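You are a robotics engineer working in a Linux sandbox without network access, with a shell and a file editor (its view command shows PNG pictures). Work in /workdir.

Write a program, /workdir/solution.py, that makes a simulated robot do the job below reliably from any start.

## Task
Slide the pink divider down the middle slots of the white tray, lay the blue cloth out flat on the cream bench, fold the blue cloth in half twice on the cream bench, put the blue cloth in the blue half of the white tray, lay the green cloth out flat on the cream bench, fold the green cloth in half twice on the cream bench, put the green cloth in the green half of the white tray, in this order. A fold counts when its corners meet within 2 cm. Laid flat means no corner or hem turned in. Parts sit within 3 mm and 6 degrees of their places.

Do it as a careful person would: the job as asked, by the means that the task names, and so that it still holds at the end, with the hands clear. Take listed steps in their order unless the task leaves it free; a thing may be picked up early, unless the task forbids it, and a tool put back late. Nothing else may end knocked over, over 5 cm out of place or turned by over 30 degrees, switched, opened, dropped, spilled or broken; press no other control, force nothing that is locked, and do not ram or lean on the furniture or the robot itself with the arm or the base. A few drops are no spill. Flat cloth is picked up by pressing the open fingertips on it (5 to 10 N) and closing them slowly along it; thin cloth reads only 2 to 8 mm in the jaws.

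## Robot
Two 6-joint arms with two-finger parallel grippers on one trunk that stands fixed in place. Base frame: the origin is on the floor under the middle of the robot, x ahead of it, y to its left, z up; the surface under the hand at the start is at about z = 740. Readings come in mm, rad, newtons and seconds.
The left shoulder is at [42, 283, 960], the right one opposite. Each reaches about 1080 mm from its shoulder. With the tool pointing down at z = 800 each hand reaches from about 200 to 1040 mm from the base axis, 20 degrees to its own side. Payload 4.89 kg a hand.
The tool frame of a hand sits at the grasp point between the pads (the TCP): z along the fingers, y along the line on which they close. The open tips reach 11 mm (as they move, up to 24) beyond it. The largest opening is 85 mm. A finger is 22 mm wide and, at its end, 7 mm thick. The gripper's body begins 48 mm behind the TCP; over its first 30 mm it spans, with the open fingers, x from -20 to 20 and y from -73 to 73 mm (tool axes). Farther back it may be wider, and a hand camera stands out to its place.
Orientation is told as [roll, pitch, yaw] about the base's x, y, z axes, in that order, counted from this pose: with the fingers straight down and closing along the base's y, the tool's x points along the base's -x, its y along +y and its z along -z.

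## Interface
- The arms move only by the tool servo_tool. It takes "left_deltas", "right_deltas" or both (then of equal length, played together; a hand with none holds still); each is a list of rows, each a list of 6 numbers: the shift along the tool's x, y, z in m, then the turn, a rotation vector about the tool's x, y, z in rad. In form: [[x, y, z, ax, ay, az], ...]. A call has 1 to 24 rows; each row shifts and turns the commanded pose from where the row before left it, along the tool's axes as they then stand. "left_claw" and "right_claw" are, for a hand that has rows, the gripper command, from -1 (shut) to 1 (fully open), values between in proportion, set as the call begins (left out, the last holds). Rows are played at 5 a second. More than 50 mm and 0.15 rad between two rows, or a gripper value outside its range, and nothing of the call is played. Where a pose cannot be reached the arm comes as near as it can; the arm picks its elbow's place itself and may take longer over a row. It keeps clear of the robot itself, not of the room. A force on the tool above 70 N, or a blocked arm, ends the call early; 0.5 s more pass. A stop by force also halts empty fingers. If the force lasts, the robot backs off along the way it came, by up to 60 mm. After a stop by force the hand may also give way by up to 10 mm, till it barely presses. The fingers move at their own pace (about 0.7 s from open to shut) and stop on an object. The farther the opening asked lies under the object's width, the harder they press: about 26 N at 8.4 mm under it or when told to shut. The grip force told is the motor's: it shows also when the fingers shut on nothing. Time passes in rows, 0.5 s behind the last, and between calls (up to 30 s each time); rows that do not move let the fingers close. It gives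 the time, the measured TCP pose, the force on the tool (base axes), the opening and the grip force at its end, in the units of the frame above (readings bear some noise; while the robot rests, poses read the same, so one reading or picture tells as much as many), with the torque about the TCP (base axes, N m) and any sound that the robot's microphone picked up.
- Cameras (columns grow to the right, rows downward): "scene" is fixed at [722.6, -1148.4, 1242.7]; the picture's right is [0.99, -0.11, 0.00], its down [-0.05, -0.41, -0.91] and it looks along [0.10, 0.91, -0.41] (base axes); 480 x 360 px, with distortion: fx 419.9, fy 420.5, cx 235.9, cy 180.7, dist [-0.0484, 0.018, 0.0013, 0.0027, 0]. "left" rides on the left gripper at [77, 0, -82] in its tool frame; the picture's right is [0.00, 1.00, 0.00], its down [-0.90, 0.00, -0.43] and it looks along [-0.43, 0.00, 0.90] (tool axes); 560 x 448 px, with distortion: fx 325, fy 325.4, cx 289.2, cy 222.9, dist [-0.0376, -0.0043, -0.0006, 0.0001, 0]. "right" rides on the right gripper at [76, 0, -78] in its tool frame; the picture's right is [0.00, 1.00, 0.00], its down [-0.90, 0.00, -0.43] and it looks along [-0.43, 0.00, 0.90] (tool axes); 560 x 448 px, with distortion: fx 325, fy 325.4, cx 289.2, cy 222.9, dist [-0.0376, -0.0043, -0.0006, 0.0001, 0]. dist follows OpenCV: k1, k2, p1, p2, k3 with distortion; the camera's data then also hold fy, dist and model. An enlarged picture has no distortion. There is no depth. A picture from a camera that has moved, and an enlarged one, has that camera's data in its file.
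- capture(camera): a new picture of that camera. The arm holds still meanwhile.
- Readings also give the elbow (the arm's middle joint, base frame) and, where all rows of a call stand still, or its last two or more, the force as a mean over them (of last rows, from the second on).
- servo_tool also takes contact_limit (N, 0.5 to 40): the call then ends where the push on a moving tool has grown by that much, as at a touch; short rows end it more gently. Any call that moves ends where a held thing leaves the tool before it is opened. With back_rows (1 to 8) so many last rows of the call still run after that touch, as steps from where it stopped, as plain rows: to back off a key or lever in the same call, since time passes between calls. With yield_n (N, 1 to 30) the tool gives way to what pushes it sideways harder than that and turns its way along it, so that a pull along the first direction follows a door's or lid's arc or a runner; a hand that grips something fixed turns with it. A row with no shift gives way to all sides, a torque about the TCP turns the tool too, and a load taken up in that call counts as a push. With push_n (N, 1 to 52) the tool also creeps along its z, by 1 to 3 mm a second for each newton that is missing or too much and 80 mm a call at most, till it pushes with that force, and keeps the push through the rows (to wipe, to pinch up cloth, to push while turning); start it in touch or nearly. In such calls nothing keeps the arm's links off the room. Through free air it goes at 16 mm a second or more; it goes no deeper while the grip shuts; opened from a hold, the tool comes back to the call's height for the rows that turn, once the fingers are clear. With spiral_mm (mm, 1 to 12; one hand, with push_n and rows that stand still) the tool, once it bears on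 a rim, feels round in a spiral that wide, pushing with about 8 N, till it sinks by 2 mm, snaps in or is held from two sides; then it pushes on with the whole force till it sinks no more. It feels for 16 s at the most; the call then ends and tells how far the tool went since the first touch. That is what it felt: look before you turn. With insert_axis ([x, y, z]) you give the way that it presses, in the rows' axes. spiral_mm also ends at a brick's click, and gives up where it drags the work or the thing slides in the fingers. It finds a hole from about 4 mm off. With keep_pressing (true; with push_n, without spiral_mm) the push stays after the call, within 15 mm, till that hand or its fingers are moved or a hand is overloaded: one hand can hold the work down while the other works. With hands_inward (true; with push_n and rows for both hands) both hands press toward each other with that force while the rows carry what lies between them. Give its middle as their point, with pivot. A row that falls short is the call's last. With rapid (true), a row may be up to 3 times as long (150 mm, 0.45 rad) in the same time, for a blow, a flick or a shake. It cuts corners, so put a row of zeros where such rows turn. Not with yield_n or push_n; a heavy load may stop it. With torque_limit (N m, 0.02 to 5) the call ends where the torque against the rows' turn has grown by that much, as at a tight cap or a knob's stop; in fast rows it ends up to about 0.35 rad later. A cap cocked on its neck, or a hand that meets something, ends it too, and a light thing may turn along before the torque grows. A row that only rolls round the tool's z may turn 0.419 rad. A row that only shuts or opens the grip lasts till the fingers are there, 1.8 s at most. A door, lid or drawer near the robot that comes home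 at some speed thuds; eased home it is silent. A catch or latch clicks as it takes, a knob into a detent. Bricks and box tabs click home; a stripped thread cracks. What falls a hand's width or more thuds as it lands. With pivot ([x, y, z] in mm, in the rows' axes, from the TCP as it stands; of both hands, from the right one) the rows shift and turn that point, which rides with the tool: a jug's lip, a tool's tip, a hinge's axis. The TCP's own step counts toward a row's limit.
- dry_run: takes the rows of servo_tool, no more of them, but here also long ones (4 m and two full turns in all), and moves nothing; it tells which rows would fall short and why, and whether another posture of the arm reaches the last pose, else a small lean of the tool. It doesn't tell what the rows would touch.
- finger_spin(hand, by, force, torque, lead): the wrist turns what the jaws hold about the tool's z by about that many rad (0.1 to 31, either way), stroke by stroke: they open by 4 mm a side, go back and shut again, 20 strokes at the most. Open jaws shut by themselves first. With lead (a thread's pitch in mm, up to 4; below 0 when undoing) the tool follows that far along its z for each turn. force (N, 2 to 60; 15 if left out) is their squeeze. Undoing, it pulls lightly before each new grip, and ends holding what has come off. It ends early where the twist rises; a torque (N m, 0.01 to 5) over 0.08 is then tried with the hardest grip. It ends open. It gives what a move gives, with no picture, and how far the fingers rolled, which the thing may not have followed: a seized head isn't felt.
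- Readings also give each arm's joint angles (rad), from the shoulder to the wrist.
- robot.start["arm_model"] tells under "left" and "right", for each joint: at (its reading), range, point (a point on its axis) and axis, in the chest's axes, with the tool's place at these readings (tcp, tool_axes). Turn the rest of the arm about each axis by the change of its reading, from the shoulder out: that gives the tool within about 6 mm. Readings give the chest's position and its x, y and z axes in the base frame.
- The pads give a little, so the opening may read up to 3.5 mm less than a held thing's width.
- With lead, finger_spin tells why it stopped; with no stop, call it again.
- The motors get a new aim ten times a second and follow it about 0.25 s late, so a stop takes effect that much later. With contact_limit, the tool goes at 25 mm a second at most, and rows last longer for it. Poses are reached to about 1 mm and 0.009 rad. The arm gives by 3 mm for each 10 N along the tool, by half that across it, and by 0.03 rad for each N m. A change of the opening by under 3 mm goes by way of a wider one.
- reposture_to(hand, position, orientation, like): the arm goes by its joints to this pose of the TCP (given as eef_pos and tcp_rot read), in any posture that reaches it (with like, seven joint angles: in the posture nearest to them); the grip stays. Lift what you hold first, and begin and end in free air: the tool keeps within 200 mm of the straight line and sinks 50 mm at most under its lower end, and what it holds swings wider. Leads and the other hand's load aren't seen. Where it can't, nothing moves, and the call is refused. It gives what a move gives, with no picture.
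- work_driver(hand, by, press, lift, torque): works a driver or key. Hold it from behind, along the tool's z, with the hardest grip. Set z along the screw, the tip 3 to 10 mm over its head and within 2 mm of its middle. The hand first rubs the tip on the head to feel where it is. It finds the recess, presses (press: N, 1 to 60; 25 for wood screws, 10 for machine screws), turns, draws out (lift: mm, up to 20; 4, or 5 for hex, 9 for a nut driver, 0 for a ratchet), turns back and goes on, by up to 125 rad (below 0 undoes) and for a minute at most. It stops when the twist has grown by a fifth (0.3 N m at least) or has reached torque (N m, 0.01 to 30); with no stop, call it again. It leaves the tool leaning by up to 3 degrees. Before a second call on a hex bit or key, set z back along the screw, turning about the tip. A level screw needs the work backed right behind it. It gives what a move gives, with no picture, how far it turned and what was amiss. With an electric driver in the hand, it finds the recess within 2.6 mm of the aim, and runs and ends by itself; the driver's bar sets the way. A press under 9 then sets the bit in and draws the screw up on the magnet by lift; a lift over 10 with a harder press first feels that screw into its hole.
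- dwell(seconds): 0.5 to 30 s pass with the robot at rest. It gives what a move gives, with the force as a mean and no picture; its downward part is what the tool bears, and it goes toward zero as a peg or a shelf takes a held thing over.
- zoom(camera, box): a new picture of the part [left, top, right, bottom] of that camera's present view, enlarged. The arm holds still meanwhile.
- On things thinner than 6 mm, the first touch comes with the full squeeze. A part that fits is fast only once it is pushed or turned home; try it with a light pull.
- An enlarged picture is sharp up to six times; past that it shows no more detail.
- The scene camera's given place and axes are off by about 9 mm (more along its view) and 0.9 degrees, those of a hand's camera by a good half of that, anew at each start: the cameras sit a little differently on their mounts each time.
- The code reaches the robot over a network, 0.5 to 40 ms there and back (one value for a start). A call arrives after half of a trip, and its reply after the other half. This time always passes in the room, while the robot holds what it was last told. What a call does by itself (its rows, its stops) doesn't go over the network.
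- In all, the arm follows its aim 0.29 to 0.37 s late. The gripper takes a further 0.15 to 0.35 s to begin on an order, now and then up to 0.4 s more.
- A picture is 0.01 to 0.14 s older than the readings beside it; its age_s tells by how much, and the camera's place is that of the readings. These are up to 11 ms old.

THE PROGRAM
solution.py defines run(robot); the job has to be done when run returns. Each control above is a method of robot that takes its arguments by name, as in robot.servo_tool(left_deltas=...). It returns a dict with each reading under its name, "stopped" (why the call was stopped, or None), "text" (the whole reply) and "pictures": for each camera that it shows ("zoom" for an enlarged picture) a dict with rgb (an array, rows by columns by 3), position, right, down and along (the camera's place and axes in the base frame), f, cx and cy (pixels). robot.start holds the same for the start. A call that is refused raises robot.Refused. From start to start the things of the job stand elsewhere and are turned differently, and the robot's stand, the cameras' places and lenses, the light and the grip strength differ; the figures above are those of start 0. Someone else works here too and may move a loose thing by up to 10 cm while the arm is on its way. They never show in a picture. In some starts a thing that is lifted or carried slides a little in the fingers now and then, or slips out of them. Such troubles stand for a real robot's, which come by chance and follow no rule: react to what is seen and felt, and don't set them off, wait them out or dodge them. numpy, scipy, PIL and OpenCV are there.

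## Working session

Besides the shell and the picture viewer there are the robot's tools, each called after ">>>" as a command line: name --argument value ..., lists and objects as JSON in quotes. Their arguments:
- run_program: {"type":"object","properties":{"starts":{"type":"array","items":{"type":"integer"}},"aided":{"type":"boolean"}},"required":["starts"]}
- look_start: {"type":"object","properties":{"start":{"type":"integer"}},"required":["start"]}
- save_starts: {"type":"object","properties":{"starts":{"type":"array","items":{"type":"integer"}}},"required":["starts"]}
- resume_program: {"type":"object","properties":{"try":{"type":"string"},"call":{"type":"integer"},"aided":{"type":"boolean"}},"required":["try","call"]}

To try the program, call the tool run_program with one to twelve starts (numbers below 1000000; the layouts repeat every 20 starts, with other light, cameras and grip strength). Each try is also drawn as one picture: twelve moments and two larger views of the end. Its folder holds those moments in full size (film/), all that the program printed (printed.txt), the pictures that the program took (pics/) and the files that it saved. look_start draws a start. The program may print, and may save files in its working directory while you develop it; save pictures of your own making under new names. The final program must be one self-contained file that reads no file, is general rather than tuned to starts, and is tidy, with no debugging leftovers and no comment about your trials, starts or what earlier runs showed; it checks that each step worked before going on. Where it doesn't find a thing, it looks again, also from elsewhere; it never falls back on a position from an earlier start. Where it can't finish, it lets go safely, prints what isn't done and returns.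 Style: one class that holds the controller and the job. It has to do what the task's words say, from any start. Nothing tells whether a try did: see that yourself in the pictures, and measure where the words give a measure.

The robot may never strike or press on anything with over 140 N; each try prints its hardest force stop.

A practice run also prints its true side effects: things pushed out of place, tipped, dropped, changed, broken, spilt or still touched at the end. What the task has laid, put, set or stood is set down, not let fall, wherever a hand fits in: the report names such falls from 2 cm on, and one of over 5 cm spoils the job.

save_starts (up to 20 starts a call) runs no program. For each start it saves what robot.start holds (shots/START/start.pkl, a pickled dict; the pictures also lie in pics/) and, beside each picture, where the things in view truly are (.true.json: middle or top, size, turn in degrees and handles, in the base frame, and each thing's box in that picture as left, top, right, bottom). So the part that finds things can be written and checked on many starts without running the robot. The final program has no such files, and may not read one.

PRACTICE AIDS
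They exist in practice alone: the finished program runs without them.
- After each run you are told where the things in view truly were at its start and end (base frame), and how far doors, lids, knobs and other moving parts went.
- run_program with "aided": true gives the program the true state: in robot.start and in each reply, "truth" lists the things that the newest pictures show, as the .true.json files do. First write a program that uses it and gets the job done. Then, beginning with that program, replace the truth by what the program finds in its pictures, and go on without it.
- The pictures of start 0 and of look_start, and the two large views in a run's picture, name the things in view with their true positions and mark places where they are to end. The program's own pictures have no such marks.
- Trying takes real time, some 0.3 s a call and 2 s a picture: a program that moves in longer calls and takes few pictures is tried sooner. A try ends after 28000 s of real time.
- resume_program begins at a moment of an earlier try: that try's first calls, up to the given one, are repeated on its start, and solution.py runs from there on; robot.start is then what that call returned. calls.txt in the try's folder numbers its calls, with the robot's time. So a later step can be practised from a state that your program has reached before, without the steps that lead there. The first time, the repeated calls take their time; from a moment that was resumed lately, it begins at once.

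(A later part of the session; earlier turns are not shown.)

```bash
cd /workdir; sed -n 1,520p dev/final.py
```

```text
"""Seat the divider in the tray, then flatten each cloth, fold it twice and lay it in its half of the tray.

The bench's front edge does much of the work: a crumpled cloth is slid over it until its folds have dropped open,
and a hem that stands out over it can be clamped between the fingers without a pleat.

Lengths are in mm and angles in degrees. A pose is the point between the shut fingertips together with the tool's
axes, a ring is a closed outline on the bench, and a chart is a map of the bench with a cell for each millimetre.
"""
from contextlib import suppress
from itertools import chain, product

import cv2
import numpy as np
from numpy.linalg import norm
from scipy.ndimage import gaussian_filter1d, map_coordinates, minimum_filter1d
from scipy.optimize import least_squares
from scipy.spatial.transform import Rotation

# The robot. HAND_BALLS cover the gripper and its camera: x, y, z from the fingertips in tool axes, and the radius.
HANDS = ("left", "right")
SIDE = {"left": 1.0, "right": -1.0}
OTHER = {"left": "right", "right": "left"}
UP = np.array([0.0, 0.0, 1.0])
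FINGERS_DOWN = np.diag([-1.0, 1.0, -1.0])
TIP, OPEN = 24.0, 85.0
CAMERA = np.array([77.0, 0.0, -104.0])
ARM_BASE = np.array([60.0, 420.0, 960.0])
UPPER_ARM, FOREARM, WRIST_ASIDE, WRIST_LINK, WRIST_TO_TIP = 425.0, 392.0, 127.0, 100.0, 266.0
HAND_BALLS = np.array([[0, 10, -12, 14], [0, -10, -12, 14], [0, 18, -40, 21], [0, -18, -40, 21],
                       [0, 40, -65, 22], [0, -40, -65, 22], [0, 50, -88, 22], [0, -50, -88, 22],
                       [0, 0, -85, 30], [0, 0, -130, 42], [0, 0, -170, 42], [0, 0, -210, 45],
                       [0, 0, -250, 48], [0, 0, -290, 48], [80, 0, -116, 25], [-29, 0, -118, 24]], float)
MAP_ORIGIN, MAP_SHAPE = np.array([250.0, -750.0]), (900, 1500)

# The things. HEM is the side of a cloth, CREASE the length that the bend of a fold takes up.
TRAY_HALF, TRAY_FLOOR, TRAY_WALL = np.array([190.0, 94.0]), 3.5, 32.5
DIVIDER_HALF = np.array([89.0, 4.0, 25.0])
BOX = np.array(list(product((-1.0, 1.0), repeat=3)))
COLOURS = ("blue", "green")
HEM, CREASE = 272.0, 6.0

# How they are handled.
CLOTH_IN_JAWS, DIVIDER_IN_JAWS = 0.6, 3.0
PINCH_FORCE, PINCH_GAP = 7.0, 44.0
SLIDE_FORCE, SLIDE_SPEED, DRAPE_MARGIN = 7.0, 100.0, 16.0
CREASE_FORCE, PAT_FORCE = 10.0, 15.0
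SCOOP_TILT, FOLD_LEAN, CARRY_LEAN, STOW_LEAN, SPLAY = 42.0, 34.0, 40.0, 27.0, 6.0
FOLD_OVERHANG, FOLD_INSET, STOW_OVERHANG, STOW_INSET = 22.0, 32.0, 25.0, 45.0

# The steps of the job.
DIVIDE = "slide the divider into its slots"
FLATTEN, FOLD, STOW = "lay the {} cloth out flat", "fold the {} cloth twice", "put the {} cloth in the tray"
STEPS = [DIVIDE] + [step.format(colour) for colour in COLOURS for step in (FLATTEN, FOLD, STOW)]


def unit(v):
    return np.asarray(v, float) / max(norm(v), 1e-9)


def spin(axis, degrees):
    return Rotation.from_rotvec(unit(axis) * np.radians(degrees)).as_matrix()


def turn_between(before, after):
    """The rotation vector (rad) from one set of axes to another, in the first of them."""
    return Rotation.from_matrix(before.T @ after).as_rotvec()


def blend(before, after, share):
    return before @ Rotation.from_rotvec(turn_between(before, after) * share).as_matrix()


def heading(v):
    return np.degrees(np.arctan2(v[1], v[0]))


def way(degrees):
    return np.array([np.cos(np.radians(degrees)), np.sin(np.radians(degrees)), 0.0])


def wrap(degrees, period=360.0, about=0.0):
    """The angle that differs from this one by whole periods and lies nearest to about."""
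    return about + (degrees - about + period / 2) % period - period / 2


def attitude(yaw=0.0, pitch=0.0, roll=0.0):
    return Rotation.from_euler("xyz", [roll, pitch, yaw], degrees=True).as_matrix() @ FINGERS_DOWN


def leaned(axes, toward, degrees):
    """The tool's axes with the wrist leaning this way from above the fingertips."""
    return spin(np.cross(UP, toward), degrees) @ axes


def shortening(opening):
    """How far the fingertips draw back as the jaws open."""
    return 57 - np.sqrt(57 ** 2 - max(opening / 2 - 6, 0) ** 2)


def touching(axes, opening):
    """How high the point between the shut fingertips is when the fingers, this far open, touch the ground."""
    return np.abs(axes[2]) @ [11, opening / 2 + 6, -shortening(opening)]


def fit_line(points):
    """A point on the line through these points, its direction from the first to the last, and their scatter."""
    middle = points.mean(0)
    _, spread, axes = np.linalg.svd(points - middle, full_matrices=False)
    return middle, axes[0] * np.sign(axes[0] @ (points[-1] - points[0]) + 1e-9), spread[1] / np.sqrt(len(points))


def crossing(first, second):
    """Where two lines on the bench meet, each given as a point and a direction."""
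    normal = np.cross(UP, second[1])
    return first[0] + first[1] * ((second[0] - first[0]) @ normal) / (first[1] @ normal + 1e-9)


def rectangle(centre, degrees, half):
    return centre[:2] + np.array([[1, 1], [-1, 1], [-1, -1], [1, -1]]) * half @ spin(UP, degrees)[:2, :2].T


def area(ring):
    return cv2.contourArea(ring[:, :2].astype(np.float32))


def paint(chart, ring, value):
    cv2.fillPoly(chart, [np.round(ring[:, :2] - MAP_ORIGIN)[:, ::-1].astype(np.int32)], value)


def footprint(*rings):
    chart = np.zeros(MAP_SHAPE, np.uint8)
    for ring in rings:
        paint(chart, ring, 1)
    return chart


def depths(chart, metric=cv2.DIST_L2):
    """How far each cell lies within the marked part of the chart."""
    return cv2.distanceTransform(chart.astype(np.uint8), metric, 5)


def read(chart, points):
    return chart[tuple(np.clip(points[..., :2] - MAP_ORIGIN, 0, np.array(MAP_SHAPE) - 1).astype(int).T)]


def facing(corners, outward):
    """The two corners of the side that faces this way and the two behind them, left first as seen from outside."""
    first = np.argmax(np.cross([unit(side) for side in corners - np.roll(corners, 1, 0)], UP) @ outward)
    return corners[[first - 1, first]], corners[[first - 2, first - 3]]


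def outer_contours(mask):
    return cv2.findContours(mask.astype(np.uint8), cv2.RETR_EXTERNAL, cv2.CHAIN_APPROX_NONE)[0]


def colour_mask(rgb, colour):
    """Which pixels are blue, green or pink, judged by colour ratios: shade keeps them, overexposure lessens them."""
    r, g, b = np.moveaxis(np.log(cv2.GaussianBlur(rgb.astype(np.float32), (0, 0), 0.7) + 4), 2, 0)
    clipped = np.log(246)
    if colour == "blue":
        return np.where(b > clipped, b - r > 0.23, (b - r > 0.4) & (b - g > 0.12))
    if colour == "green":
        return np.where(g > clipped, g - np.maximum(r, b) > 0.12, (g - r > 0.22) & (g - b > 0.2))
    return (r - g > 0.35) & (b - g > -0.1)


def smooth(view, chart):
    """Whether no hem or sharp fold crosses the marked part of this plan view."""
    shade = cv2.GaussianBlur(np.log(view.sum(2, np.float32) + 10), (0, 0), 1.2)
    return np.percentile(np.hypot(*np.gradient(shade))[chart], 99) < 0.06


class Job:
    """The controller of both arms and the job that they do. A step that goes wrong raises RuntimeError."""

    def __init__(self, robot):
        self.robot = robot
        self.state = robot.start
        self.mount = {hand: np.zeros(6) for hand in HANDS}
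        self.bench = 740.0
        self.tray = self.edge = self.inward = None
        self.held = {}
        self.done = set()
        self.top = np.zeros(MAP_SHAPE, np.uint8)
        self.things = {}
        self.dice = np.random.default_rng(0)

    # Moving the arms

    def axes(self, hand):
        return Rotation.from_euler("xyz", self.state[hand + "_tcp_rot"]).as_matrix() @ FINGERS_DOWN

    def tip(self, hand):
        return np.array(self.state[hand + "_eef_pos"]) + TIP * self.axes(hand)[:, 2]

    def opening(self, hand):
        return self.state[hand + "_gripper_width"]

    def at(self, point, height=0.0):
        return np.array([point[0], point[1], self.bench + height])

    def cells(self, chart):
        """The points of the bench that this chart marks."""
        return np.pad(np.argwhere(chart), ((0, 0), (0, 1))) + self.at(MAP_ORIGIN)

    def pose(self, hand):
        return self.tip(hand), self.axes(hand)

    def arm(self, hand, pose):
        """Reach to spare (mm), roll of the last joint (degrees) and balls that cover the arm at this pose."""
        tip, axes = pose
        base = ARM_BASE * [1, SIDE[hand], 1]
        wrist = tip - WRIST_TO_TIP * axes[:, 2]
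        radius = max(norm((wrist - base)[:2]), WRIST_ASIDE)
        ahead = way(heading(wrist - base) + SIDE[hand] * np.degrees(np.arcsin(WRIST_ASIDE / radius)))
        across = np.cross(UP, ahead)
        link = unit(np.cross(axes[:, 2], across))
        knee = wrist - WRIST_LINK * link
        end = knee + SIDE[hand] * WRIST_ASIDE * across
        span = norm(end - base)
        along = (end - base) / span
        foot = (UPPER_ARM ** 2 - FOREARM ** 2 + span ** 2) / (2 * span)
        elbow = base + foot * along + np.sqrt(max(UPPER_ARM ** 2 - foot ** 2, 0)) * np.cross(along, across)
        centres = np.vstack([np.linspace(wrist, knee - 20 * link, 4), np.linspace(knee, end, 4)[1:],
                             np.linspace(end, elbow, 8)[1:]])
        balls = np.vstack([np.c_[tip + HAND_BALLS[:, :3] @ axes.T, HAND_BALLS[:, 3]],
                           np.c_[centres, np.full(len(centres), 49.0)]])
        roll = np.degrees(np.arctan2(-link @ axes[:, 1], -link @ axes[:, 0]))
        return min(UPPER_ARM + FOREARM - span, radius - 250, wrist[0] - 270), roll, balls

    def clearance(self, poses):
        a, b = (self.arm(h, poses.get(h) or self.pose(h))[2] for h in HANDS)
        return (norm(a[:, None, :3] - b[:, :3], axis=2) - a[:, None, 3] - b[:, 3]).min()

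    def reaches(self, hand, pose, spare=10.0):
        margin, roll, _ = self.arm(hand, pose)
        return margin > spare and abs(roll) < 165

    def servo(self, rows, jaws=None, **options):
        for hand, width in (jaws or {}).items():
            options[hand + "_claw"] = float(np.clip(2 * width / OPEN - 1, -1, 1))
        self.state = self.robot.servo_tool(**{h + "_deltas": r for h, r in rows.items()}, **options)
        return not self.state["stopped"]

    def tracks(self, paths, speed=235.0, ease=False):
        """The poses, row by row, that take the hands through these paths together. None keeps a point or axes."""
        poses = {}
        count = max(len(path) for path in paths.values())
        for hand, path in paths.items():
            poses[hand] = [self.pose(hand)]
            for point, axes in path + [(None, None)] * (count - len(path)):
                p, a = poses[hand][-1]
                poses[hand].append((p if point is None else np.array(point, float), a if axes is None else axes))
        lengths = np.full(count, 1e-6)
        for path in poses.values():
            for i, ((p, a), (q, b)) in enumerate(zip(path, path[1:])):
                shift = max(norm(q - p), norm(q - p - TIP * (b - a)[:, 2]))
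                lengths[i] = max(lengths[i], 5 * shift / speed, norm(turn_between(a, b)) / 0.145)
        ends = np.r_[0, np.cumsum(lengths)]
        ramp = [0.25, 0.55, 0.85] if ease else []
        steps = np.array(ramp + [1.0] * int(np.ceil(max(ends[-1] - 2 * sum(ramp), 0))) + ramp[::-1])
        marks = np.interp(np.r_[0, np.cumsum(steps)] / steps.sum() * ends[-1], ends, np.arange(count + 1))
        tracks = {hand: [] for hand in poses}
        for hand, path in poses.items():
            for mark in marks:
                i = min(int(mark), count - 1)
                (p, a), (q, b) = path[i], path[i + 1]
                tracks[hand].append((p + (q - p) * (mark - i), blend(a, b, mark - i)))
        return tracks

    def fault(self, tracks):
        """Why these tracks cannot be followed, or None if they can."""
        steps = [dict(zip(tracks, poses)) for poses in zip(*tracks.values())]
        gaps = [self.clearance(poses) for poses in steps]
        if min(gaps) < min(4.0, gaps[0] - 2):
            return "the hands would meet"
        for hand, track in tracks.items():
            margins, rolls = np.array([self.arm(hand, pose)[:2] for pose in track]).T
            rolls = np.abs(np.unwrap(rolls, period=360))
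            if margins.min() < min(2.0, margins[0] - 2) or rolls.max() > max(172, rolls[0] + 1):
                return f"the {hand} hand cannot reach"
        return None

    def play(self, stages, **options):
        """Pass through these stages, each of which gives a pose for every hand that moves."""
        return self.move({hand: [stage[hand] for stage in stages] for hand in stages[0]}, **options)

    def rise(self, hands, height, **options):
        return self.move({hand: (self.tip(hand) + height * UP, None) for hand in hands}, **options)

    def move(self, paths, speed=235.0, ease=False, rest=0, jaws=None, **options):
        """Follow these paths, then rest for so many rows. Tells whether the hands got there without being stopped."""
        paths = {h: p if isinstance(p, list) else [p] for h, p in paths.items()}
        for hand in jaws or {}:
            paths.setdefault(hand, [(None, None)])
        tracks = self.tracks(paths, speed, ease)
        fault = self.fault(tracks)
        if fault:
            raise RuntimeError(fault)
        rows = {hand: [np.r_[a.T @ (q - p - TIP * (b - a)[:, 2]) / 1000, turn_between(a, b)].tolist()
                       for (p, a), (q, b) in zip(track, track[1:])] + [[0.0] * 6] * rest
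                for hand, track in tracks.items()}
        for first in range(0, len(next(iter(rows.values()))), 24):
            if not self.servo({h: r[first:first + 24] for h, r in rows.items()}, jaws, **options):
                return False
            if "out of reach" in self.state["text"]:
                raise RuntimeError("a hand fell short of its aim")
        return True

    def routes(self, goals):
        """Paths to these poses that stay above the things on the bench and within the roll of the wrists."""
        paths = {}
        for hand, (point, axes) in goals.items():
            start, before = self.pose(hand)
            first, last = (np.r_[p[:2], max(p[2], self.bench + 75)] for p in (start, point))
            middle = blend(before, axes, 0.5)
            rolls = [self.arm(hand, pose)[1] for pose in ((first, before), ((first + last) / 2, middle), (last, axes))]
            if abs(wrap(rolls[1] - (rolls[0] + rolls[2]) / 2)) > 90:
                middle = middle @ spin(UP, 180)
            paths[hand] = [(first, before), ((first + last) / 2, middle), (last, axes), (point, axes)]
        return paths

    def parked(self, hand):
        return self.at([400, 430 * SIDE[hand]], 230), attitude()

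    def travel(self, goals, **options):
        """Go to these poses; a free hand that is in the way steps aside first."""
        for hand in set(HANDS) - set(goals) - set(self.held):
            if self.fault(self.tracks(self.routes(goals))) or self.clearance(goals) < 60:
                self.move(self.routes({hand: self.parked(hand)}))
        return self.move(self.routes(goals), **options)

    def set_jaws(self, jaws, rest=4, **options):
        return self.servo({h: [[0.0] * 6] * rest for h in jaws}, jaws, **options)

    def alone(self, goals, **options):
        """Go to these poses while any other hand steps aside."""
        return self.travel({hand: self.parked(hand) for hand in HANDS} | goals, **options)

    def let_go(self, hands, width=40, back=0):
        """Open the jaws, draw the fingers back this far, and lift them clear."""
        self.set_jaws({hand: max(width, self.opening(hand) + 16) for hand in hands}, rest=1)
        self.held = {hand: thing for hand, thing in self.held.items() if hand not in hands}
        clear = {hand: self.tip(hand) - back * self.axes(hand)[:, 2] for hand in hands}
        self.move({hand: [(point, None), (point + 45 * UP, None)] for hand, point in clear.items()}, speed=100)

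    # Looking with the hand cameras

    def look(self, hand):
        pic = self.robot.capture(camera=hand)["pictures"][hand]
        other = OTHER[hand]
        return dict(pic, hand=hand, opening=self.opening(hand), balls=self.arm(other, self.pose(other))[2])

    def vantage(self, hand, point, distance, yaw, lean):
        """A pose whose camera sees the point clear of the fingers, leaning toward the arm's base as far as needed."""
        hinge = np.cross(UP, ARM_BASE * [1, SIDE[hand], 1] - point)
        for tilt in np.arange(lean, 60, 5):
            axes = spin(hinge, tilt) @ attitude(yaw, 10)
            pose = point + distance * spin(hinge, tilt) @ UP - axes @ CAMERA, axes
            if self.reaches(hand, pose, 25):
                return pose
        raise RuntimeError(f"the {hand} camera cannot be brought there")

    def watch(self, hand, point, distance, yaw=0.0, lean=0.0, height=0.0):
        """Take a picture of this point, with the other hand out of the way unless it holds something."""
        goals = {h: self.parked(h) for h in HANDS if h not in self.held}
        goals[hand] = self.vantage(hand, self.at(point, height), distance, yaw, lean)
        if self.fault(self.tracks(self.routes(goals))):
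            goals = {hand: goals[hand]}
        self.travel(goals, rest=2, jaws={} if hand in self.held else {hand: OPEN})
        return self.look(hand)

    def camera(self, pic):
        """The camera's place and axes, corrected for how it sits on its mount."""
        mount = self.mount[pic["hand"]]
        axes = np.stack([pic["right"], pic["down"], pic["along"]], 1)
        return pic["position"] + axes @ mount[:3], axes @ Rotation.from_rotvec(mount[3:]).as_matrix()

    def project(self, pic, points):
        place, axes = self.camera(pic)
        q = (points - place) @ axes
        x, y = np.moveaxis(np.clip(q[..., :2] / np.maximum(q[..., 2:], 1e-3), -1.4, 1.4), -1, 0)
        k1, k2, p1, p2, k3 = pic["dist"]
        r = x * x + y * y
        s = 1 + r * (k1 + r * (k2 + r * k3))
        u = x * s + 2 * p1 * x * y + p2 * (r + 2 * x * x)
        v = y * s + p1 * (r + 2 * y * y) + 2 * p2 * x * y
        return np.stack([pic["f"] * u + pic["cx"], pic["fy"] * v + pic["cy"]], -1)

    def uncovered(self, pic, pixels):
        u, v = pixels.T
        rows, columns = pic["rgb"].shape[:2]
        fingers = (v > pic["cy"] + 15 + pic["opening"] / 4) & (np.abs(u - pic["cx"]) > 1.45 * pic["opening"] - 22)
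        return (u > 4) & (u < columns - 5) & (v > 4) & (v < rows - 5) & ~fingers

    def in_sight(self, pic, points):
        """Which points are within the picture and hidden neither by its own fingers nor by the other arm."""
        place = self.camera(pic)[0]
        rays = (points - place) / norm(points - place, axis=1, keepdims=True)
        balls = pic["balls"][:, :3] - place
        misses = (balls ** 2).sum(1) - np.maximum(rays @ balls.T, 0) ** 2 > (pic["balls"][:, 3] + 4) ** 2
        return self.uncovered(pic, self.project(pic, points)) & misses.all(1)

    def plan_view(self, pic, height=1.0, step=1):
        """The picture as a chart of the plane this high above the bench, rows along x and columns along y."""
        x, y = np.mgrid[:MAP_SHAPE[0]:step, :MAP_SHAPE[1]:step]
        uv = self.project(pic, np.stack([x, y, 0 * x], -1) + self.at(MAP_ORIGIN, height)).astype(np.float32)
        return cv2.remap(pic["rgb"], uv[..., 0], uv[..., 1], cv2.INTER_LINEAR)

    def blobs(self, mask, step=1, least=500):
        """The rings round the marked regions of at least this area, the largest first."""
        rings = [(c[:, 0, ::-1] * step + MAP_ORIGIN).astype(np.float32) for c in outer_contours(mask)]
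        return sorted((r for r in rings if cv2.contourArea(r) > least), key=cv2.contourArea, reverse=True)

    def search(self, near=None, hands=HANDS):
        """Pictures from one place after another, beginning where the thing was last seen."""
        spots = [(630, -260, 0), (630, 220, 0), (700, -30, 60), (800, -450, 40), (800, 400, -40),
                 (520, -250, 0), (520, 250, 0)]
        for x, y, yaw in ([] if near is None else [(*near[:2], 0)]) + spots:
            try:
                yield self.watch(max(hands, key=lambda h: SIDE[h] * y), (x, y), 470, yaw)
            except RuntimeError:
                continue

    # Finding the tray and the bench

    def spot_tray(self, pic):
        """Rough tray (x, y, z, heading, patch offset, patch half sizes) from its blue and green floor patches."""
        view = self.plan_view(pic, TRAY_FLOOR, 2)
        patches = {}
        for colour in ("blue", "green"):
            boxes = [(cv2.minAreaRect(r), cv2.contourArea(r)) for r in self.blobs(colour_mask(view, colour), 2, 14000)]
            patches[colour] = [box for box, size in boxes if size > 0.88 * np.prod(box[1]) and max(box[1]) < 185]
        for blue, green in product(patches["blue"], patches["green"]):
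            between = np.subtract(green[0], blue[0])
            if 165 < norm(between) < 220:
                turn = wrap(green[2], 90, heading(between))
                return np.r_[blue[0] + between / 2, self.bench + TRAY_FLOOR, turn, 97, 80, 80]
        return None

    def patch_rims(self, tray):
        """Points along the rims of both floor patches, with their outward normals."""
        offset, a, b = tray[4:]
        run = np.linspace(-0.9, 0.9, 15)
        rims = [(c + s * a, k * b, s, 0) for c in (-offset, offset) for s in (-1, 1) for k in run]
        rims += [(c + k * a, s * b, 0, s) for c in (-offset, offset) for s in (-1, 1) for k in run]
        axes = spin(UP, tray[3])[:, :2]
        return np.array(rims)[:, :2] @ axes.T + tray[:3], np.array(rims)[:, 2:] @ axes.T

    def patch_edges(self, pic, tray, span):
        """Where the picture shows the rims within so many pixels: places, normals and which of them count."""
        points, outward = self.patch_rims(tray)
        uv = self.project(pic, points)
        normals = (self.project(pic, points + np.cross(UP, outward)) - uv)[:, ::-1] * [1, -1]
        normals *= np.sign((normals * (self.project(pic, points + outward) - uv)).sum(1, keepdims=True))
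        normals /= norm(normals, axis=1, keepdims=True) + 1e-9
        sight = self.camera(pic)[0] - points
        floor, rim = ((points + sight * h / sight[:, 2:] - tray[:3]) @ spin(UP, tray[3]) for h in (0, TRAY_WALL + 2))
        good = (np.abs(rim[:, :2]) < TRAY_HALF - 7).all(1) & self.in_sight(pic, points)
        if self.tray is not None:
            good &= (1.6 * rim[:, 0] - 0.6 * floor[:, 0]) * np.sign(floor[:, 0]) > 8
        steps = np.arange(-span, span + 0.01, 0.25)
        probes = uv[:, None] + steps[:, None] * normals[:, None]
        rgb = cv2.GaussianBlur(pic["rgb"].astype(np.float32), (0, 0), 1.0)
        pale = rgb[..., 0] if span < 3 else 150 * rgb[..., 0] / (rgb.max(2) + 5)
        profiles = map_coordinates(pale, [probes[..., 1], probes[..., 0]], order=3, mode="nearest")
        slope = 4 * np.gradient(profiles, axis=1)
        best = np.clip(slope.argmax(1), 1, len(steps) - 2)
        before, peak, after = (slope[np.arange(len(best)), best + k] for k in (-1, 0, 1))
        shift = 0.5 * (before - after) / (before - 2 * peak + after - 1e-9)
        return uv + (steps[best] + shift / 4)[:, None] * normals, normals, good & (peak > 5) & (np.abs(shift) < 1)

    def fit_tray(self, pics, tray, calibrate=False):
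        """Fit the tray to the pictures, and with calibrate also the camera mounts. Tells whether it fits well."""
        free = np.arange(19) if calibrate else np.array([0, 1, 3])
        scale = np.r_[np.ones(7), np.tile([5, 5, 5, 0.01, 0.01, 0.01], 2)]
        state = np.r_[tray, self.mount["left"], self.mount["right"]]

        def errors(values):
            state[free] = values
            points = self.patch_rims(state[:7])[0]
            self.mount = {"left": state[7:13].copy(), "right": state[13:].copy()}
            misses = [((self.project(pic, points) - uv) * normals).sum(1)[good]
                      for pic, (uv, normals, good) in zip(pics, edges)]
            return np.concatenate(misses + [0.3 * state[7:] / scale[7:]])

        for span in (24, 10, 4, 2):
            edges = [self.patch_edges(pic, state[:7], span) for pic in pics]
            left = errors(least_squares(errors, state[free], loss="soft_l1", f_scale=0.3, x_scale=scale[free]).x)[:-12]
        if len(left) < 25 or np.percentile(np.abs(left), 75) > (0.4 if calibrate else 1.0):
            return False
        self.tray = state[:7].copy()
        return True

    def calibrate(self):
        """Find the tray and learn from it how the hand cameras sit and how high the bench is."""
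        for pic in self.search():
            tray = self.spot_tray(pic)
            if tray is None:
                continue
            near = "left" if tray[1] > 0 else "right"
            far, side = OTHER[near], SIDE[near]
            along = wrap(tray[3] + 90, 180, -60 * side)
            views = [(far, 400, 80 * side, 25), (far, 300, 0, 30), (far, 330, 130 * side, 30),
                     (near, 330, 70 * side, 25), (near, 230, 0, -15), (near, 270, along, 0)]
            pics = [pic]
            for hand, *view in views:
                with suppress(RuntimeError):
                    pics.append(self.watch(hand, tray, *view))
            if self.fit_tray(pics, tray, calibrate=True):
                self.bench = self.tray[2] - TRAY_FLOOR
                return
            self.mount = {hand: np.zeros(6) for hand in HANDS}
        raise RuntimeError("the tray was not found")

    def find_tray(self, hand):
        """Bring the tray's place up to date, also if it has been moved."""
        along = wrap(self.tray[3] + 90, 180, -60 * SIDE[hand])
        close = (self.watch(hand, self.tray, distance, along) for distance in (300, 470))
        for pic in chain(close, self.search(hands=[hand])):
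```

```bash
cd /workdir; sed -n 520,910p dev/final.py
```

```text
        for pic in chain(close, self.search(hands=[hand])):
            tray = self.spot_tray(pic)
            guesses = [self.tray] if tray is None else [np.r_[tray[:4], self.tray[4:]], self.tray]
            if any(self.fit_tray([pic], guess) for guess in guesses):
                return
        raise RuntimeError("the tray was lost from sight")

    def tray_hand(self):
        return "left" if self.tray[1] > 0 else "right"

    def tray_ring(self, margin=0.0):
        return rectangle(self.tray, self.tray[3], TRAY_HALF + margin)

    def compartment(self, colour):
        return self.at(self.tray[:3] + (1 if colour == "green" else -1) * self.tray[4] * way(self.tray[3]), TRAY_FLOOR)

    def square(self, colour, half):
        return footprint(rectangle(self.compartment(colour), self.tray[3], half))

    def tray_walls(self):
        return footprint(self.tray_ring()) > self.square("blue", 88) + self.square("green", 88)

    def find_edge(self, pics):
        """A point on the bench's front edge and the way inward, from the step between dark floor and pale bench."""
        reds = [np.log(cv2.GaussianBlur(pic["rgb"][..., 0].astype(np.float32), (0, 0), 1.0) + 4) for pic in pics]
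        offsets, runs = np.arange(280, 700, 2.0), np.arange(-500, 500, 10)
        lines = []
        for turn in np.arange(-20, 20.1, 0.5):
            grid = self.at([0, 0]) + offsets[:, None, None] * way(turn) + runs[:, None] * way(turn + 90)
            points = grid.reshape(-1, 3)
            votes = np.zeros(len(points))
            for pic, red in zip(pics, reds):
                a, b, c, d = (map_coordinates(red, self.project(pic, points + side * way(turn)).T[::-1], order=1)
                              for side in (-10, -3, 3, 10))
                votes += np.arcsinh(np.minimum(c - b, d - a) / 0.02) * self.in_sight(pic, points)
            votes = votes.reshape(len(offsets), -1).sum(1) * (offsets < (self.tray_ring() @ way(turn)[:2]).min() - 5)
            lines.append((votes.max(), offsets[votes.argmax()], turn))
        _, offset, turn = max(lines)
        return self.at(offset * way(turn)), way(turn)

    def obstacles(self, name):
        """A chart of all that stands on the bench but this thing."""
        return footprint(self.tray_ring(), *(ring for other, ring in self.things.items() if other != name))

    def work_spot(self, name, half_depth=165, half_width=165):
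        """The middle of a free patch of the bench, as nearly of this size as can be, that both hands can work on."""
        x, y = np.indices(MAP_SHAPE) + MAP_ORIGIN[:, None, None]
        remote = np.hypot(x - 590, 0.6 * y)
        free = depths(self.top > self.obstacles(name), cv2.DIST_C)
        room = minimum_filter1d(free, 2 * (half_width - half_depth) + 1, axis=1)
        merit = np.minimum(room, half_depth) - 0.03 * remote - np.maximum(remote - 70, 0)
        return self.cells(merit == merit.max())[0]

    def survey(self):
        """Map the cloths, the bench's front edge and as much of its top as the things on it show to be there."""
        views = ("right", (620, -130)), ("right", (540, -130)), ("left", (540, 200)), ("left", (730, 220))
        pics = [self.watch(hand, spot, 470) for hand, spot in views]
        for pic, colour in product(pics, COLOURS):
            with suppress(RuntimeError):
                ring = self.outline(pic, colour)
                self.things[colour] = max(ring, self.things.get(colour, ring), key=area)
        self.edge, self.inward = self.find_edge(pics)
        along = np.cross(UP, self.inward)
        runs = np.concatenate([ring[:, :2] @ along[:2] for ring in (self.tray_ring(), *self.things.values())])
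        ends = self.edge + np.outer([runs.min() - 30, runs.max() + 30], along)
        paint(self.top, np.vstack([ends, ends[::-1] + 500 * self.inward]), 1)

    # Finding the cloths

    def outline(self, pic, colour):
        """The cloth's outline on the bench, anticlockwise, a point for each millimetre."""
        mask = colour_mask(self.plan_view(pic), colour).astype(np.uint8)
        paint(mask, self.tray_ring(), 0)
        rings = self.blobs(cv2.morphologyEx(mask, cv2.MORPH_CLOSE, np.ones((3, 3))), least=2500)
        if not rings:
            raise RuntimeError(f"the {colour} cloth is not in sight")
        ring = gaussian_filter1d(rings[0].astype(float), 1.0, axis=0, mode="wrap")
        ring = np.vstack([ring, ring[:1]])[::int(np.sign(cv2.contourArea(rings[0], True)))]
        run = np.r_[0, np.cumsum(norm(np.diff(ring, axis=0), axis=1))]
        marks = np.arange(0, run[-1], 1.0)
        x, y = (np.interp(marks, run, values) for values in ring.T)
        return np.c_[x, y, np.full(len(marks), self.bench)]

    def shade(self, pic, points):
        """The logarithm of the brightness with which the picture shows these points."""
        u, v = self.project(pic, np.array(points)).T
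        brightness = cv2.GaussianBlur(pic["rgb"].sum(2, np.float32), (0, 0), 0.8)
        return np.log(map_coordinates(brightness, [v, u], order=1, mode="nearest") + 10)

    def hem_direction(self, pic, ring):
        """The way a hem runs from the outline's likeliest true corner: square, sharp, smooth and lying low."""
        back, ahead = np.roll(ring, 12, 0) - ring, np.roll(ring, -12, 0) - ring
        angles = (heading(back.T) - heading(ahead.T)) % 360
        seen = self.in_sight(pic, ring)
        found = [(np.inf, -self.inward)]
        for i in np.flatnonzero((angles == minimum_filter1d(angles, 31, mode="wrap")) & (angles < 165)):
            sides = [fit_line(ring.take(i + sign * np.arange(5, 30), 0, mode="wrap")) for sign in (1, -1)]
            a, b = sides[0][1], sides[1][1]
            angle = (heading(b) - heading(a)) % 360
            if angle > 165 or not seen.take(range(i - 24, i + 25), mode="wrap").all():
                continue
            blunt = norm(crossing(*sides) - ring[i])
            point = crossing(*sides) if blunt < 4 else ring[i]
            near, far = (self.shade(pic, [point + run * edge + side * np.cross(edge, UP)
                                          for run in range(5, 36, 3) for side, edge in ((out, a), (-out, b))])
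                         for out in (5, 22))
            within = self.shade(pic, [point + u * a + v * b for u in range(6, 30, 3) for v in range(6, 42 - u, 3)])
            wavy, shadow = max(side[2] for side in sides), max(np.mean(far - near), 0)
            flaws = np.array([(angle - 87) / (10 if angle > 87 else 14), np.clip(blunt - 2, 0, 6) / 2,
                              wavy / 0.8, shadow / 0.12, within.std() / 0.12])
            found.append((flaws @ flaws, a))
        return min(found, key=lambda choice: choice[0])[1]

    def extremes(self, ring):
        """The indices of the outline's four outermost points."""
        box = cv2.boxPoints(cv2.minAreaRect(ring[:, :2].astype(np.float32)))
        diagonals = np.array([unit(box[k] - box[k - 1]) + unit(box[k] - box[k - 3]) for k in range(4)])
        return np.sort((ring[:, :2] @ diagonals.T).argmax(0))

    def quad(self, ring, share=7 / 8):
        """Four corners, each fitted to this share of the sides next to it, and how far the outline strays from them."""
        marks = self.extremes(ring)
        spans = np.diff(np.r_[marks, marks[0] + len(ring)])
        if spans.min() < 40:
            return ring[marks], np.inf
        runs = [np.arange(int(share * span / 7), int(share * span)) for span in spans]
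        corners = np.array([crossing(fit_line(ring.take(mark + runs[k], 0, mode="wrap")),
                                     fit_line(ring.take(mark - runs[k - 1], 0, mode="wrap")))
                            for k, mark in enumerate(marks)])
        rim = np.vstack([np.linspace(corners[k - 1], corners[k], 150) for k in range(4)])
        distances = norm(ring[:, None] - rim, axis=2)
        return corners, max(distances.min(0).max(), distances.min(1).max())

    def find_cloth(self, colour):
        """A picture of the whole cloth and its outline in it."""
        near = self.things[colour].mean(0) if colour in self.things else None
        for pic in self.search(near):
            with suppress(RuntimeError):
                ring = self.outline(pic, colour)
                if not self.in_sight(pic, ring).all() or norm(ring.mean(0)[:2] - pic["position"][:2]) > 70:
                    pic = next(self.search((ring.min(0) + ring.max(0)) / 2))
                    ring = self.outline(pic, colour)
                self.things[colour] = ring
                return pic, ring
        raise RuntimeError(f"the {colour} cloth was not found")

    def coloured(self, hand, colour, ring):
        """The share of what the hand's camera sees within this outline that has this colour."""
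        pic = self.look(hand)
        points = self.cells(depths(footprint(ring) & self.top) > 12)[::31]
        u, v = self.project(pic, points[self.in_sight(pic, points)]).astype(int).T
        return (colour_mask(pic["rgb"], colour)[v, u].sum() + 1) / (len(u) + 1)

    def unmoved(self, colour, hand):
        """Whether the cloth still lies where it was last seen. In doubt the hands look from above and come back."""
        ring, poses = self.things[colour], {h: self.pose(h) for h in HANDS}
        if self.coloured(hand, colour, ring) > 0.95:
            return True
        return norm(self.find_cloth(colour)[1].mean(0) - ring.mean(0)) < 12 and self.travel(poses)

    # The divider

    def pink_extremes(self, pic):
        """Directions in the picture, and how far the pink region reaches in each where nothing cuts it off."""
        mask = colour_mask(cv2.resize(pic["rgb"], None, fx=2, fy=2, interpolation=cv2.INTER_CUBIC), "pink")
        contours = outer_contours(cv2.morphologyEx(mask.astype(np.uint8), cv2.MORPH_OPEN, np.ones((3, 3))))
        areas = [cv2.contourArea(c) for c in contours]
        if max(areas, default=0) < 500:
            return np.zeros((0, 2)), np.zeros(0)
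        points = np.vstack([c[:, 0] for c, size in zip(contours, areas) if size > 0.1 * max(areas)]) / 2 - 0.25
        directions = np.array([way(a)[:2] for a in range(0, 360, 5)])
        outermost = points[(points @ directions.T).argmax(0)]
        free = self.uncovered(pic, outermost)
        return directions[free], (outermost * directions).sum(1)[free]

    def overshoot(self, pic, extremes, centre, axes):
        """By how many pixels the pink region reaches beyond a divider at this pose, direction by direction."""
        directions, reach = extremes
        return reach - (self.project(pic, centre + BOX * DIVIDER_HALF @ axes.T) @ directions.T).max(0)

    def fit_divider(self, pics, centre, axes, slack):
        """The divider's centre, axes and misfit from its silhouettes; slack is the leeway along and about its axes."""
        extremes = [self.pink_extremes(pic) for pic in pics]

        def pose(values):
            change = values[:6] * slack
            return centre + axes @ change[:3], axes @ Rotation.from_rotvec(np.radians(change[3:])).as_matrix()

        def errors(values):
            misses = [self.overshoot(pic, seen, *pose(values)) + values[6] for pic, seen in zip(pics, extremes)]
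            return np.concatenate(misses + [2 * values])

        values = least_squares(errors, np.zeros(7), loss="soft_l1").x
        values = least_squares(errors, values, loss="cauchy", f_scale=0.8).x
        left = np.abs(errors(values)[:-7])
        return *pose(values), np.median(left) if len(left) > 20 else np.inf

    def find_divider(self, near):
        """The centre and axes (length, thickness, height) of the divider, whether it stands or lies."""
        for pic in self.search(near):
            rings = self.blobs(colour_mask(self.plan_view(pic, 25, 2), "pink"), 2)
            if not rings:
                continue
            middle, size, turn = cv2.minAreaRect(rings[0])
            turn += 90 * (size[1] > size[0])
            hand = "left" if middle[1] > 100 else "right"
            across = wrap(turn + 90, 180, -20 * SIDE[hand])
            pics = [self.watch(hand, middle, 290, across, 35), self.watch(hand, middle, 270, across)]
            standing = self.fit_divider(pics, self.at(middle, 28.5), spin(UP, turn), [30, 30, 3, 1, 1, 15])
            fallen = spin(UP, turn) @ spin([1, 0, 0], 90)
            lying = self.fit_divider(pics, self.at(middle, 4), fallen, [30, 30, 10, 15, 5, 15])
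            centre, axes, misfit = lying if lying[2] < 0.7 * standing[2] else standing
            if misfit < 1.5:
                return centre, axes @ spin([1, 0, 0], 180 * (axes[2, 1] + axes[2, 2] < 0))
        raise RuntimeError("the divider was not found")

    def slot(self):
        """The divider's centre and axes when it is home."""
        return self.tray[:3] + DIVIDER_HALF[2] * UP, spin(UP, self.tray[3] + 90)

    def divider_grip(self, centre, axes):
        """The most upright grip on the top edge that reaches both the standing divider and the slots."""
        seat, seat_axes = self.slot()
        choices = []
        pitches, leans = (0, 15, -15, 28, -28, 40, -40), (0, 3, -3, 6, -6)
        for hand, flip, turn, pitch, lean in product(HANDS, (0, 180), (0, 180), pitches, leans):
            tilt = spin(axes[:, 0], lean) @ axes
            grip = centre - 17 * axes[:, 2] + 20 * tilt[:, 2], tilt @ attitude(flip, pitch)
            goal = seat + 50 * UP, seat_axes @ spin(UP, turn) @ attitude(flip, pitch)
            if all(self.reaches(hand, pose) for pose in (grip, (grip[0] + 45 * UP, grip[1]), goal)):
                rolls = sum(abs(self.arm(hand, pose)[1] + 40 * SIDE[hand]) for pose in (grip, goal))
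                choices.append((abs(pitch) + 10 * abs(lean) + rolls / 20, hand, grip, tilt, turn))
        if not choices:
            raise RuntimeError("the divider is out of reach")
        return min(choices, key=lambda choice: choice[0])[1:]

    def take_divider(self, centre, axes):
        """Grip and lift the divider. Gives the hand, the divider's pose in it and its turn in the slots, or None."""
        hand, (point, tool), leaning, turn = self.divider_grip(centre, axes)
        self.travel({hand: (point + 45 * UP, tool)}, jaws={hand: 50}, rest=2)
        pic = self.look(hand)
        if max(self.overshoot(pic, self.pink_extremes(pic), centre, axes), default=np.inf) > 14:
            return None
        if not self.move({hand: (point, tool)}, contact_limit=8):
            self.move({hand: (point + 45 * UP, tool)})
            return None
        self.set_jaws({hand: 0}, rest=1)
        tip, tool = self.pose(hand)
        length, thickness = unit(tool.T @ leaning[:, 0] * [1, 0, 1]), np.round(tool.T @ leaning[:, 1])
        self.held[hand] = "divider"
        self.move({hand: (tip + 45 * UP, None)}, speed=80)
        return hand, (tool.T @ (centre - tip) * [1, 0, 1], np.c_[length, thickness, np.cross(length, thickness)]), turn

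    def placing(self, hold, centre, axes):
        """The hand's pose that brings the held divider to this pose."""
        tool = axes @ hold[1].T
        return centre - tool @ hold[0], tool

    def check_hold(self, hand, hold, turn):
        """Show the divider to the other camera. Gives its pose in the hand, or None if it is gone."""
        spot = self.at([600, 170 * SIDE[hand]], 130)
        sight = heading(spot - ARM_BASE * [1, -SIDE[hand], 1])
        shown = self.placing(hold, spot, spin(UP, wrap(sight + 90, 180, self.tray[3] + 90 + turn)))
        if self.opening(hand) < DIVIDER_IN_JAWS or not self.travel({hand: shown}, ease=True):
            return None
        pic = self.watch(OTHER[hand], spot, 290, sight, 58, 130)
        tip, tool = self.pose(hand)
        slack = [10, 0.3, 10, 0.1, 10, 0.3]
        centre, axes, misfit = self.fit_divider([pic], tip + tool @ hold[0], tool @ hold[1], slack)
        seen = tool.T @ (centre - tip), tool.T @ axes
        slipped = norm(seen[0] - hold[0]) > 2.2 or norm(turn_between(hold[1], seen[1])) > 0.016
        return seen if slipped and misfit < 1.5 else hold

    def slide_in(self, hand, hold, turn, aside):
        """One lower corner into its slot and against the wall, then the other, then down. Tells whether it went in.

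        A divider that stalls is drawn up again; if the tray comes up with it, it is in the slots after all.
        """
        def pose(height, along=0.0, tilt=0.0):
            seat, axes = self.slot()
            axes = axes @ spin(UP, turn)
            corner = DIVIDER_HALF * [1, 0, -1]
            tilted = axes @ spin([0, 1, 0], tilt)
            return self.placing(hold, seat + axes @ (corner + [along, aside, height]) - tilted @ corner, tilted)

        if not self.travel({hand: pose(TRAY_WALL + 30, -2, 5)}, ease=True, rest=2):
            return False
        if not self.fit_tray([self.look(hand)], self.tray):
            self.find_tray(hand)
            return False
        steps = [[pose(TRAY_WALL + 20, -2, 5), pose(TRAY_WALL + 5, -2, 5)],
                 [pose(TRAY_WALL - 9, -2, 5)],
                 [pose(TRAY_WALL - 9, 2, 5), pose(TRAY_WALL - 9, 2)]]
        if all(self.move({hand: path}, contact_limit=8) for path in steps):
            if self.move({hand: [pose(20, 1), pose(7, 1)]}, contact_limit=8):
                self.move({hand: pose(-1, 1)}, speed=10, contact_limit=4)
            return True
        self.rise([hand], 45, speed=50, rest=2)
        if self.fit_tray([self.look(hand)], self.tray):
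            return False
        self.rise([hand], -45, contact_limit=8)
        return True

    def stand_divider(self, hand, hold):
        """Stand the held divider on a free patch of the bench and let it go."""
        spot = self.work_spot("divider", 110, 110)
        poses = [self.placing(hold, spot + DIVIDER_HALF[2] * UP, spin(UP, turn)) for turn in (0, 180)]
        point, tool = min(poses, key=lambda pose: abs(self.arm(hand, pose)[1]))
        if self.travel({hand: (point + 35 * UP, tool)}, ease=True):
            self.move({hand: (point - 20 * UP, tool)}, speed=15, contact_limit=4)
        self.let_go([hand])

    def lying_grip(self, centre, axes):
        """The squarest grip across the lying divider: hand, pose, offset from its middle, and whether it slants."""
        choices, room = [], depths(self.tray_walls() == 0)
        pitches, leans = range(-40, 41, 20), range(-32, 33, 4)
        for hand, flip, end, pitch, lean in product(HANDS, (1, -1), (1, -1), pitches, leans):
            square = np.c_[flip * axes[:, 0], flip * axes[:, 2], -axes[:, 1]]
            tool = square @ spin([1, 0, 0], lean) @ spin([0, 1, 0], pitch)
            offset, slant = end * (50 - abs(lean)), abs(pitch) + 10 * abs(lean)
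            point = centre - offset * square[:, 0] + (6 + abs(lean) / 2.3) * tool[:, 2]
            if all(self.reaches(hand, (point + shift, tool), 6) for shift in (0, -40 * tool[:, 2], 70 * UP)):
                free = min(30, *read(room, point + np.outer([-33, 33], tool[:, 1])))
                merit = free + 5 * end - slant - abs(self.arm(hand, (point, tool))[1]) / 40
                choices.append((merit, hand, (point, tool), offset, slant > 0))
        if not choices:
            raise RuntimeError("the divider lies out of reach")
        return max(choices, key=lambda choice: choice[0])[1:]

    def lift_lying_divider(self, centre, axes):
        """Pick the lying divider up and stand it, or lay it nearer if only a slanting grip reaches it."""
        hand, (point, tool), offset, slants = self.lying_grip(centre, axes)
        self.alone({hand: (point - 40 * tool[:, 2], tool)}, jaws={hand: 64})
        self.move({hand: (point, tool)}, contact_limit=5)
        self.set_jaws({hand: 0}, rest=1)
        if abs(self.opening(hand) - 2 * DIVIDER_HALF[2]) < 5 and self.rise([hand], 70, speed=60):
            self.held[hand] = "divider"
            if not slants:
                self.hand_over(hand, offset)
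                return
            if self.travel({hand: (self.work_spot("divider", 110, 110) + 50 * UP, tool)}, speed=150, ease=True):
                self.rise([hand], -55, contact_limit=4)
        self.let_go([hand], 66, 20)

    def hand_over(self, giver, offset):
        """Pass the long edge of the divider, held across its width, to the other hand, and stand it on the bench."""
        taker, spot = OTHER[giver], self.work_spot("divider", 110, 110) + 110 * UP
        given, tool = (leaned(attitude(), way(90 * SIDE[hand]), 45) for hand in (giver, taker))
        point = spot + tool @ [offset / 5, 0, -3]
        meeting = {giver: (spot + given @ [-offset, 0, 6], given), taker: (point - 70 * tool[:, 2], tool)}
        if self.travel(meeting, jaws={taker: 36}, speed=150, ease=True):
            self.move({taker: (point - 30 * tool[:, 2], tool)})
            self.move({taker: (point, tool)}, contact_limit=6)
            self.set_jaws({taker: 0}, rest=1)
            self.held[taker] = "divider"
        self.let_go([giver], 66, 90)
        if taker in self.held:
            self.stand_divider(taker, (tool.T @ (spot - point), FINGERS_DOWN))

    def in_slots(self, centre, axes):
        seat, seat_axes = self.slot()
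        miss = (centre + DIVIDER_HALF[2] * (axes[:, 2] - UP) - seat) @ seat_axes
        askew = wrap(heading(axes[:, 0]) - heading(seat_axes[:, 0]), 180)
        return (np.abs(miss) < [9, 3.5, 26]).all() and abs(askew) < 2

    def press_home(self):
        """Push the divider down its slots with the fingertips, and feel how high it stands."""
        hand, (seat, axes) = self.tray_hand(), self.slot()
        tool = attitude(wrap(self.tray[3], 180))
        for run, force in ((0, 8), (60, 15), (-60, 15), (0, 25)):
            top = seat + axes @ [run, 0, DIVIDER_HALF[2]]
            self.travel({hand: (top + 30 * UP, tool)}, jaws={hand: 6})
            self.move({hand: (top - 6 * UP, tool)}, speed=12, contact_limit=force)
            height = self.tip(hand)[2] - top[2]
            self.rise([hand], 30)
            if run == 0 and abs(height) < 3:
                return
        raise RuntimeError("the divider sticks in its slots")

    def bring_divider(self, hand, hold, turn):
        """Carry the divider to its slots, checking on the way that it has not slid in the fingers."""
        for aside in (0, 0, 1.5, -1.5, 3, -3):
            hold = self.check_hold(hand, hold, turn)
            if hold is None or self.slide_in(hand, hold, turn, aside):
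                self.let_go([hand])
                return
        self.stand_divider(hand, hold)

    def insert_divider(self):
        """Look where the divider is and take it a step further, until it is seen and felt to be home."""
        near = None
```

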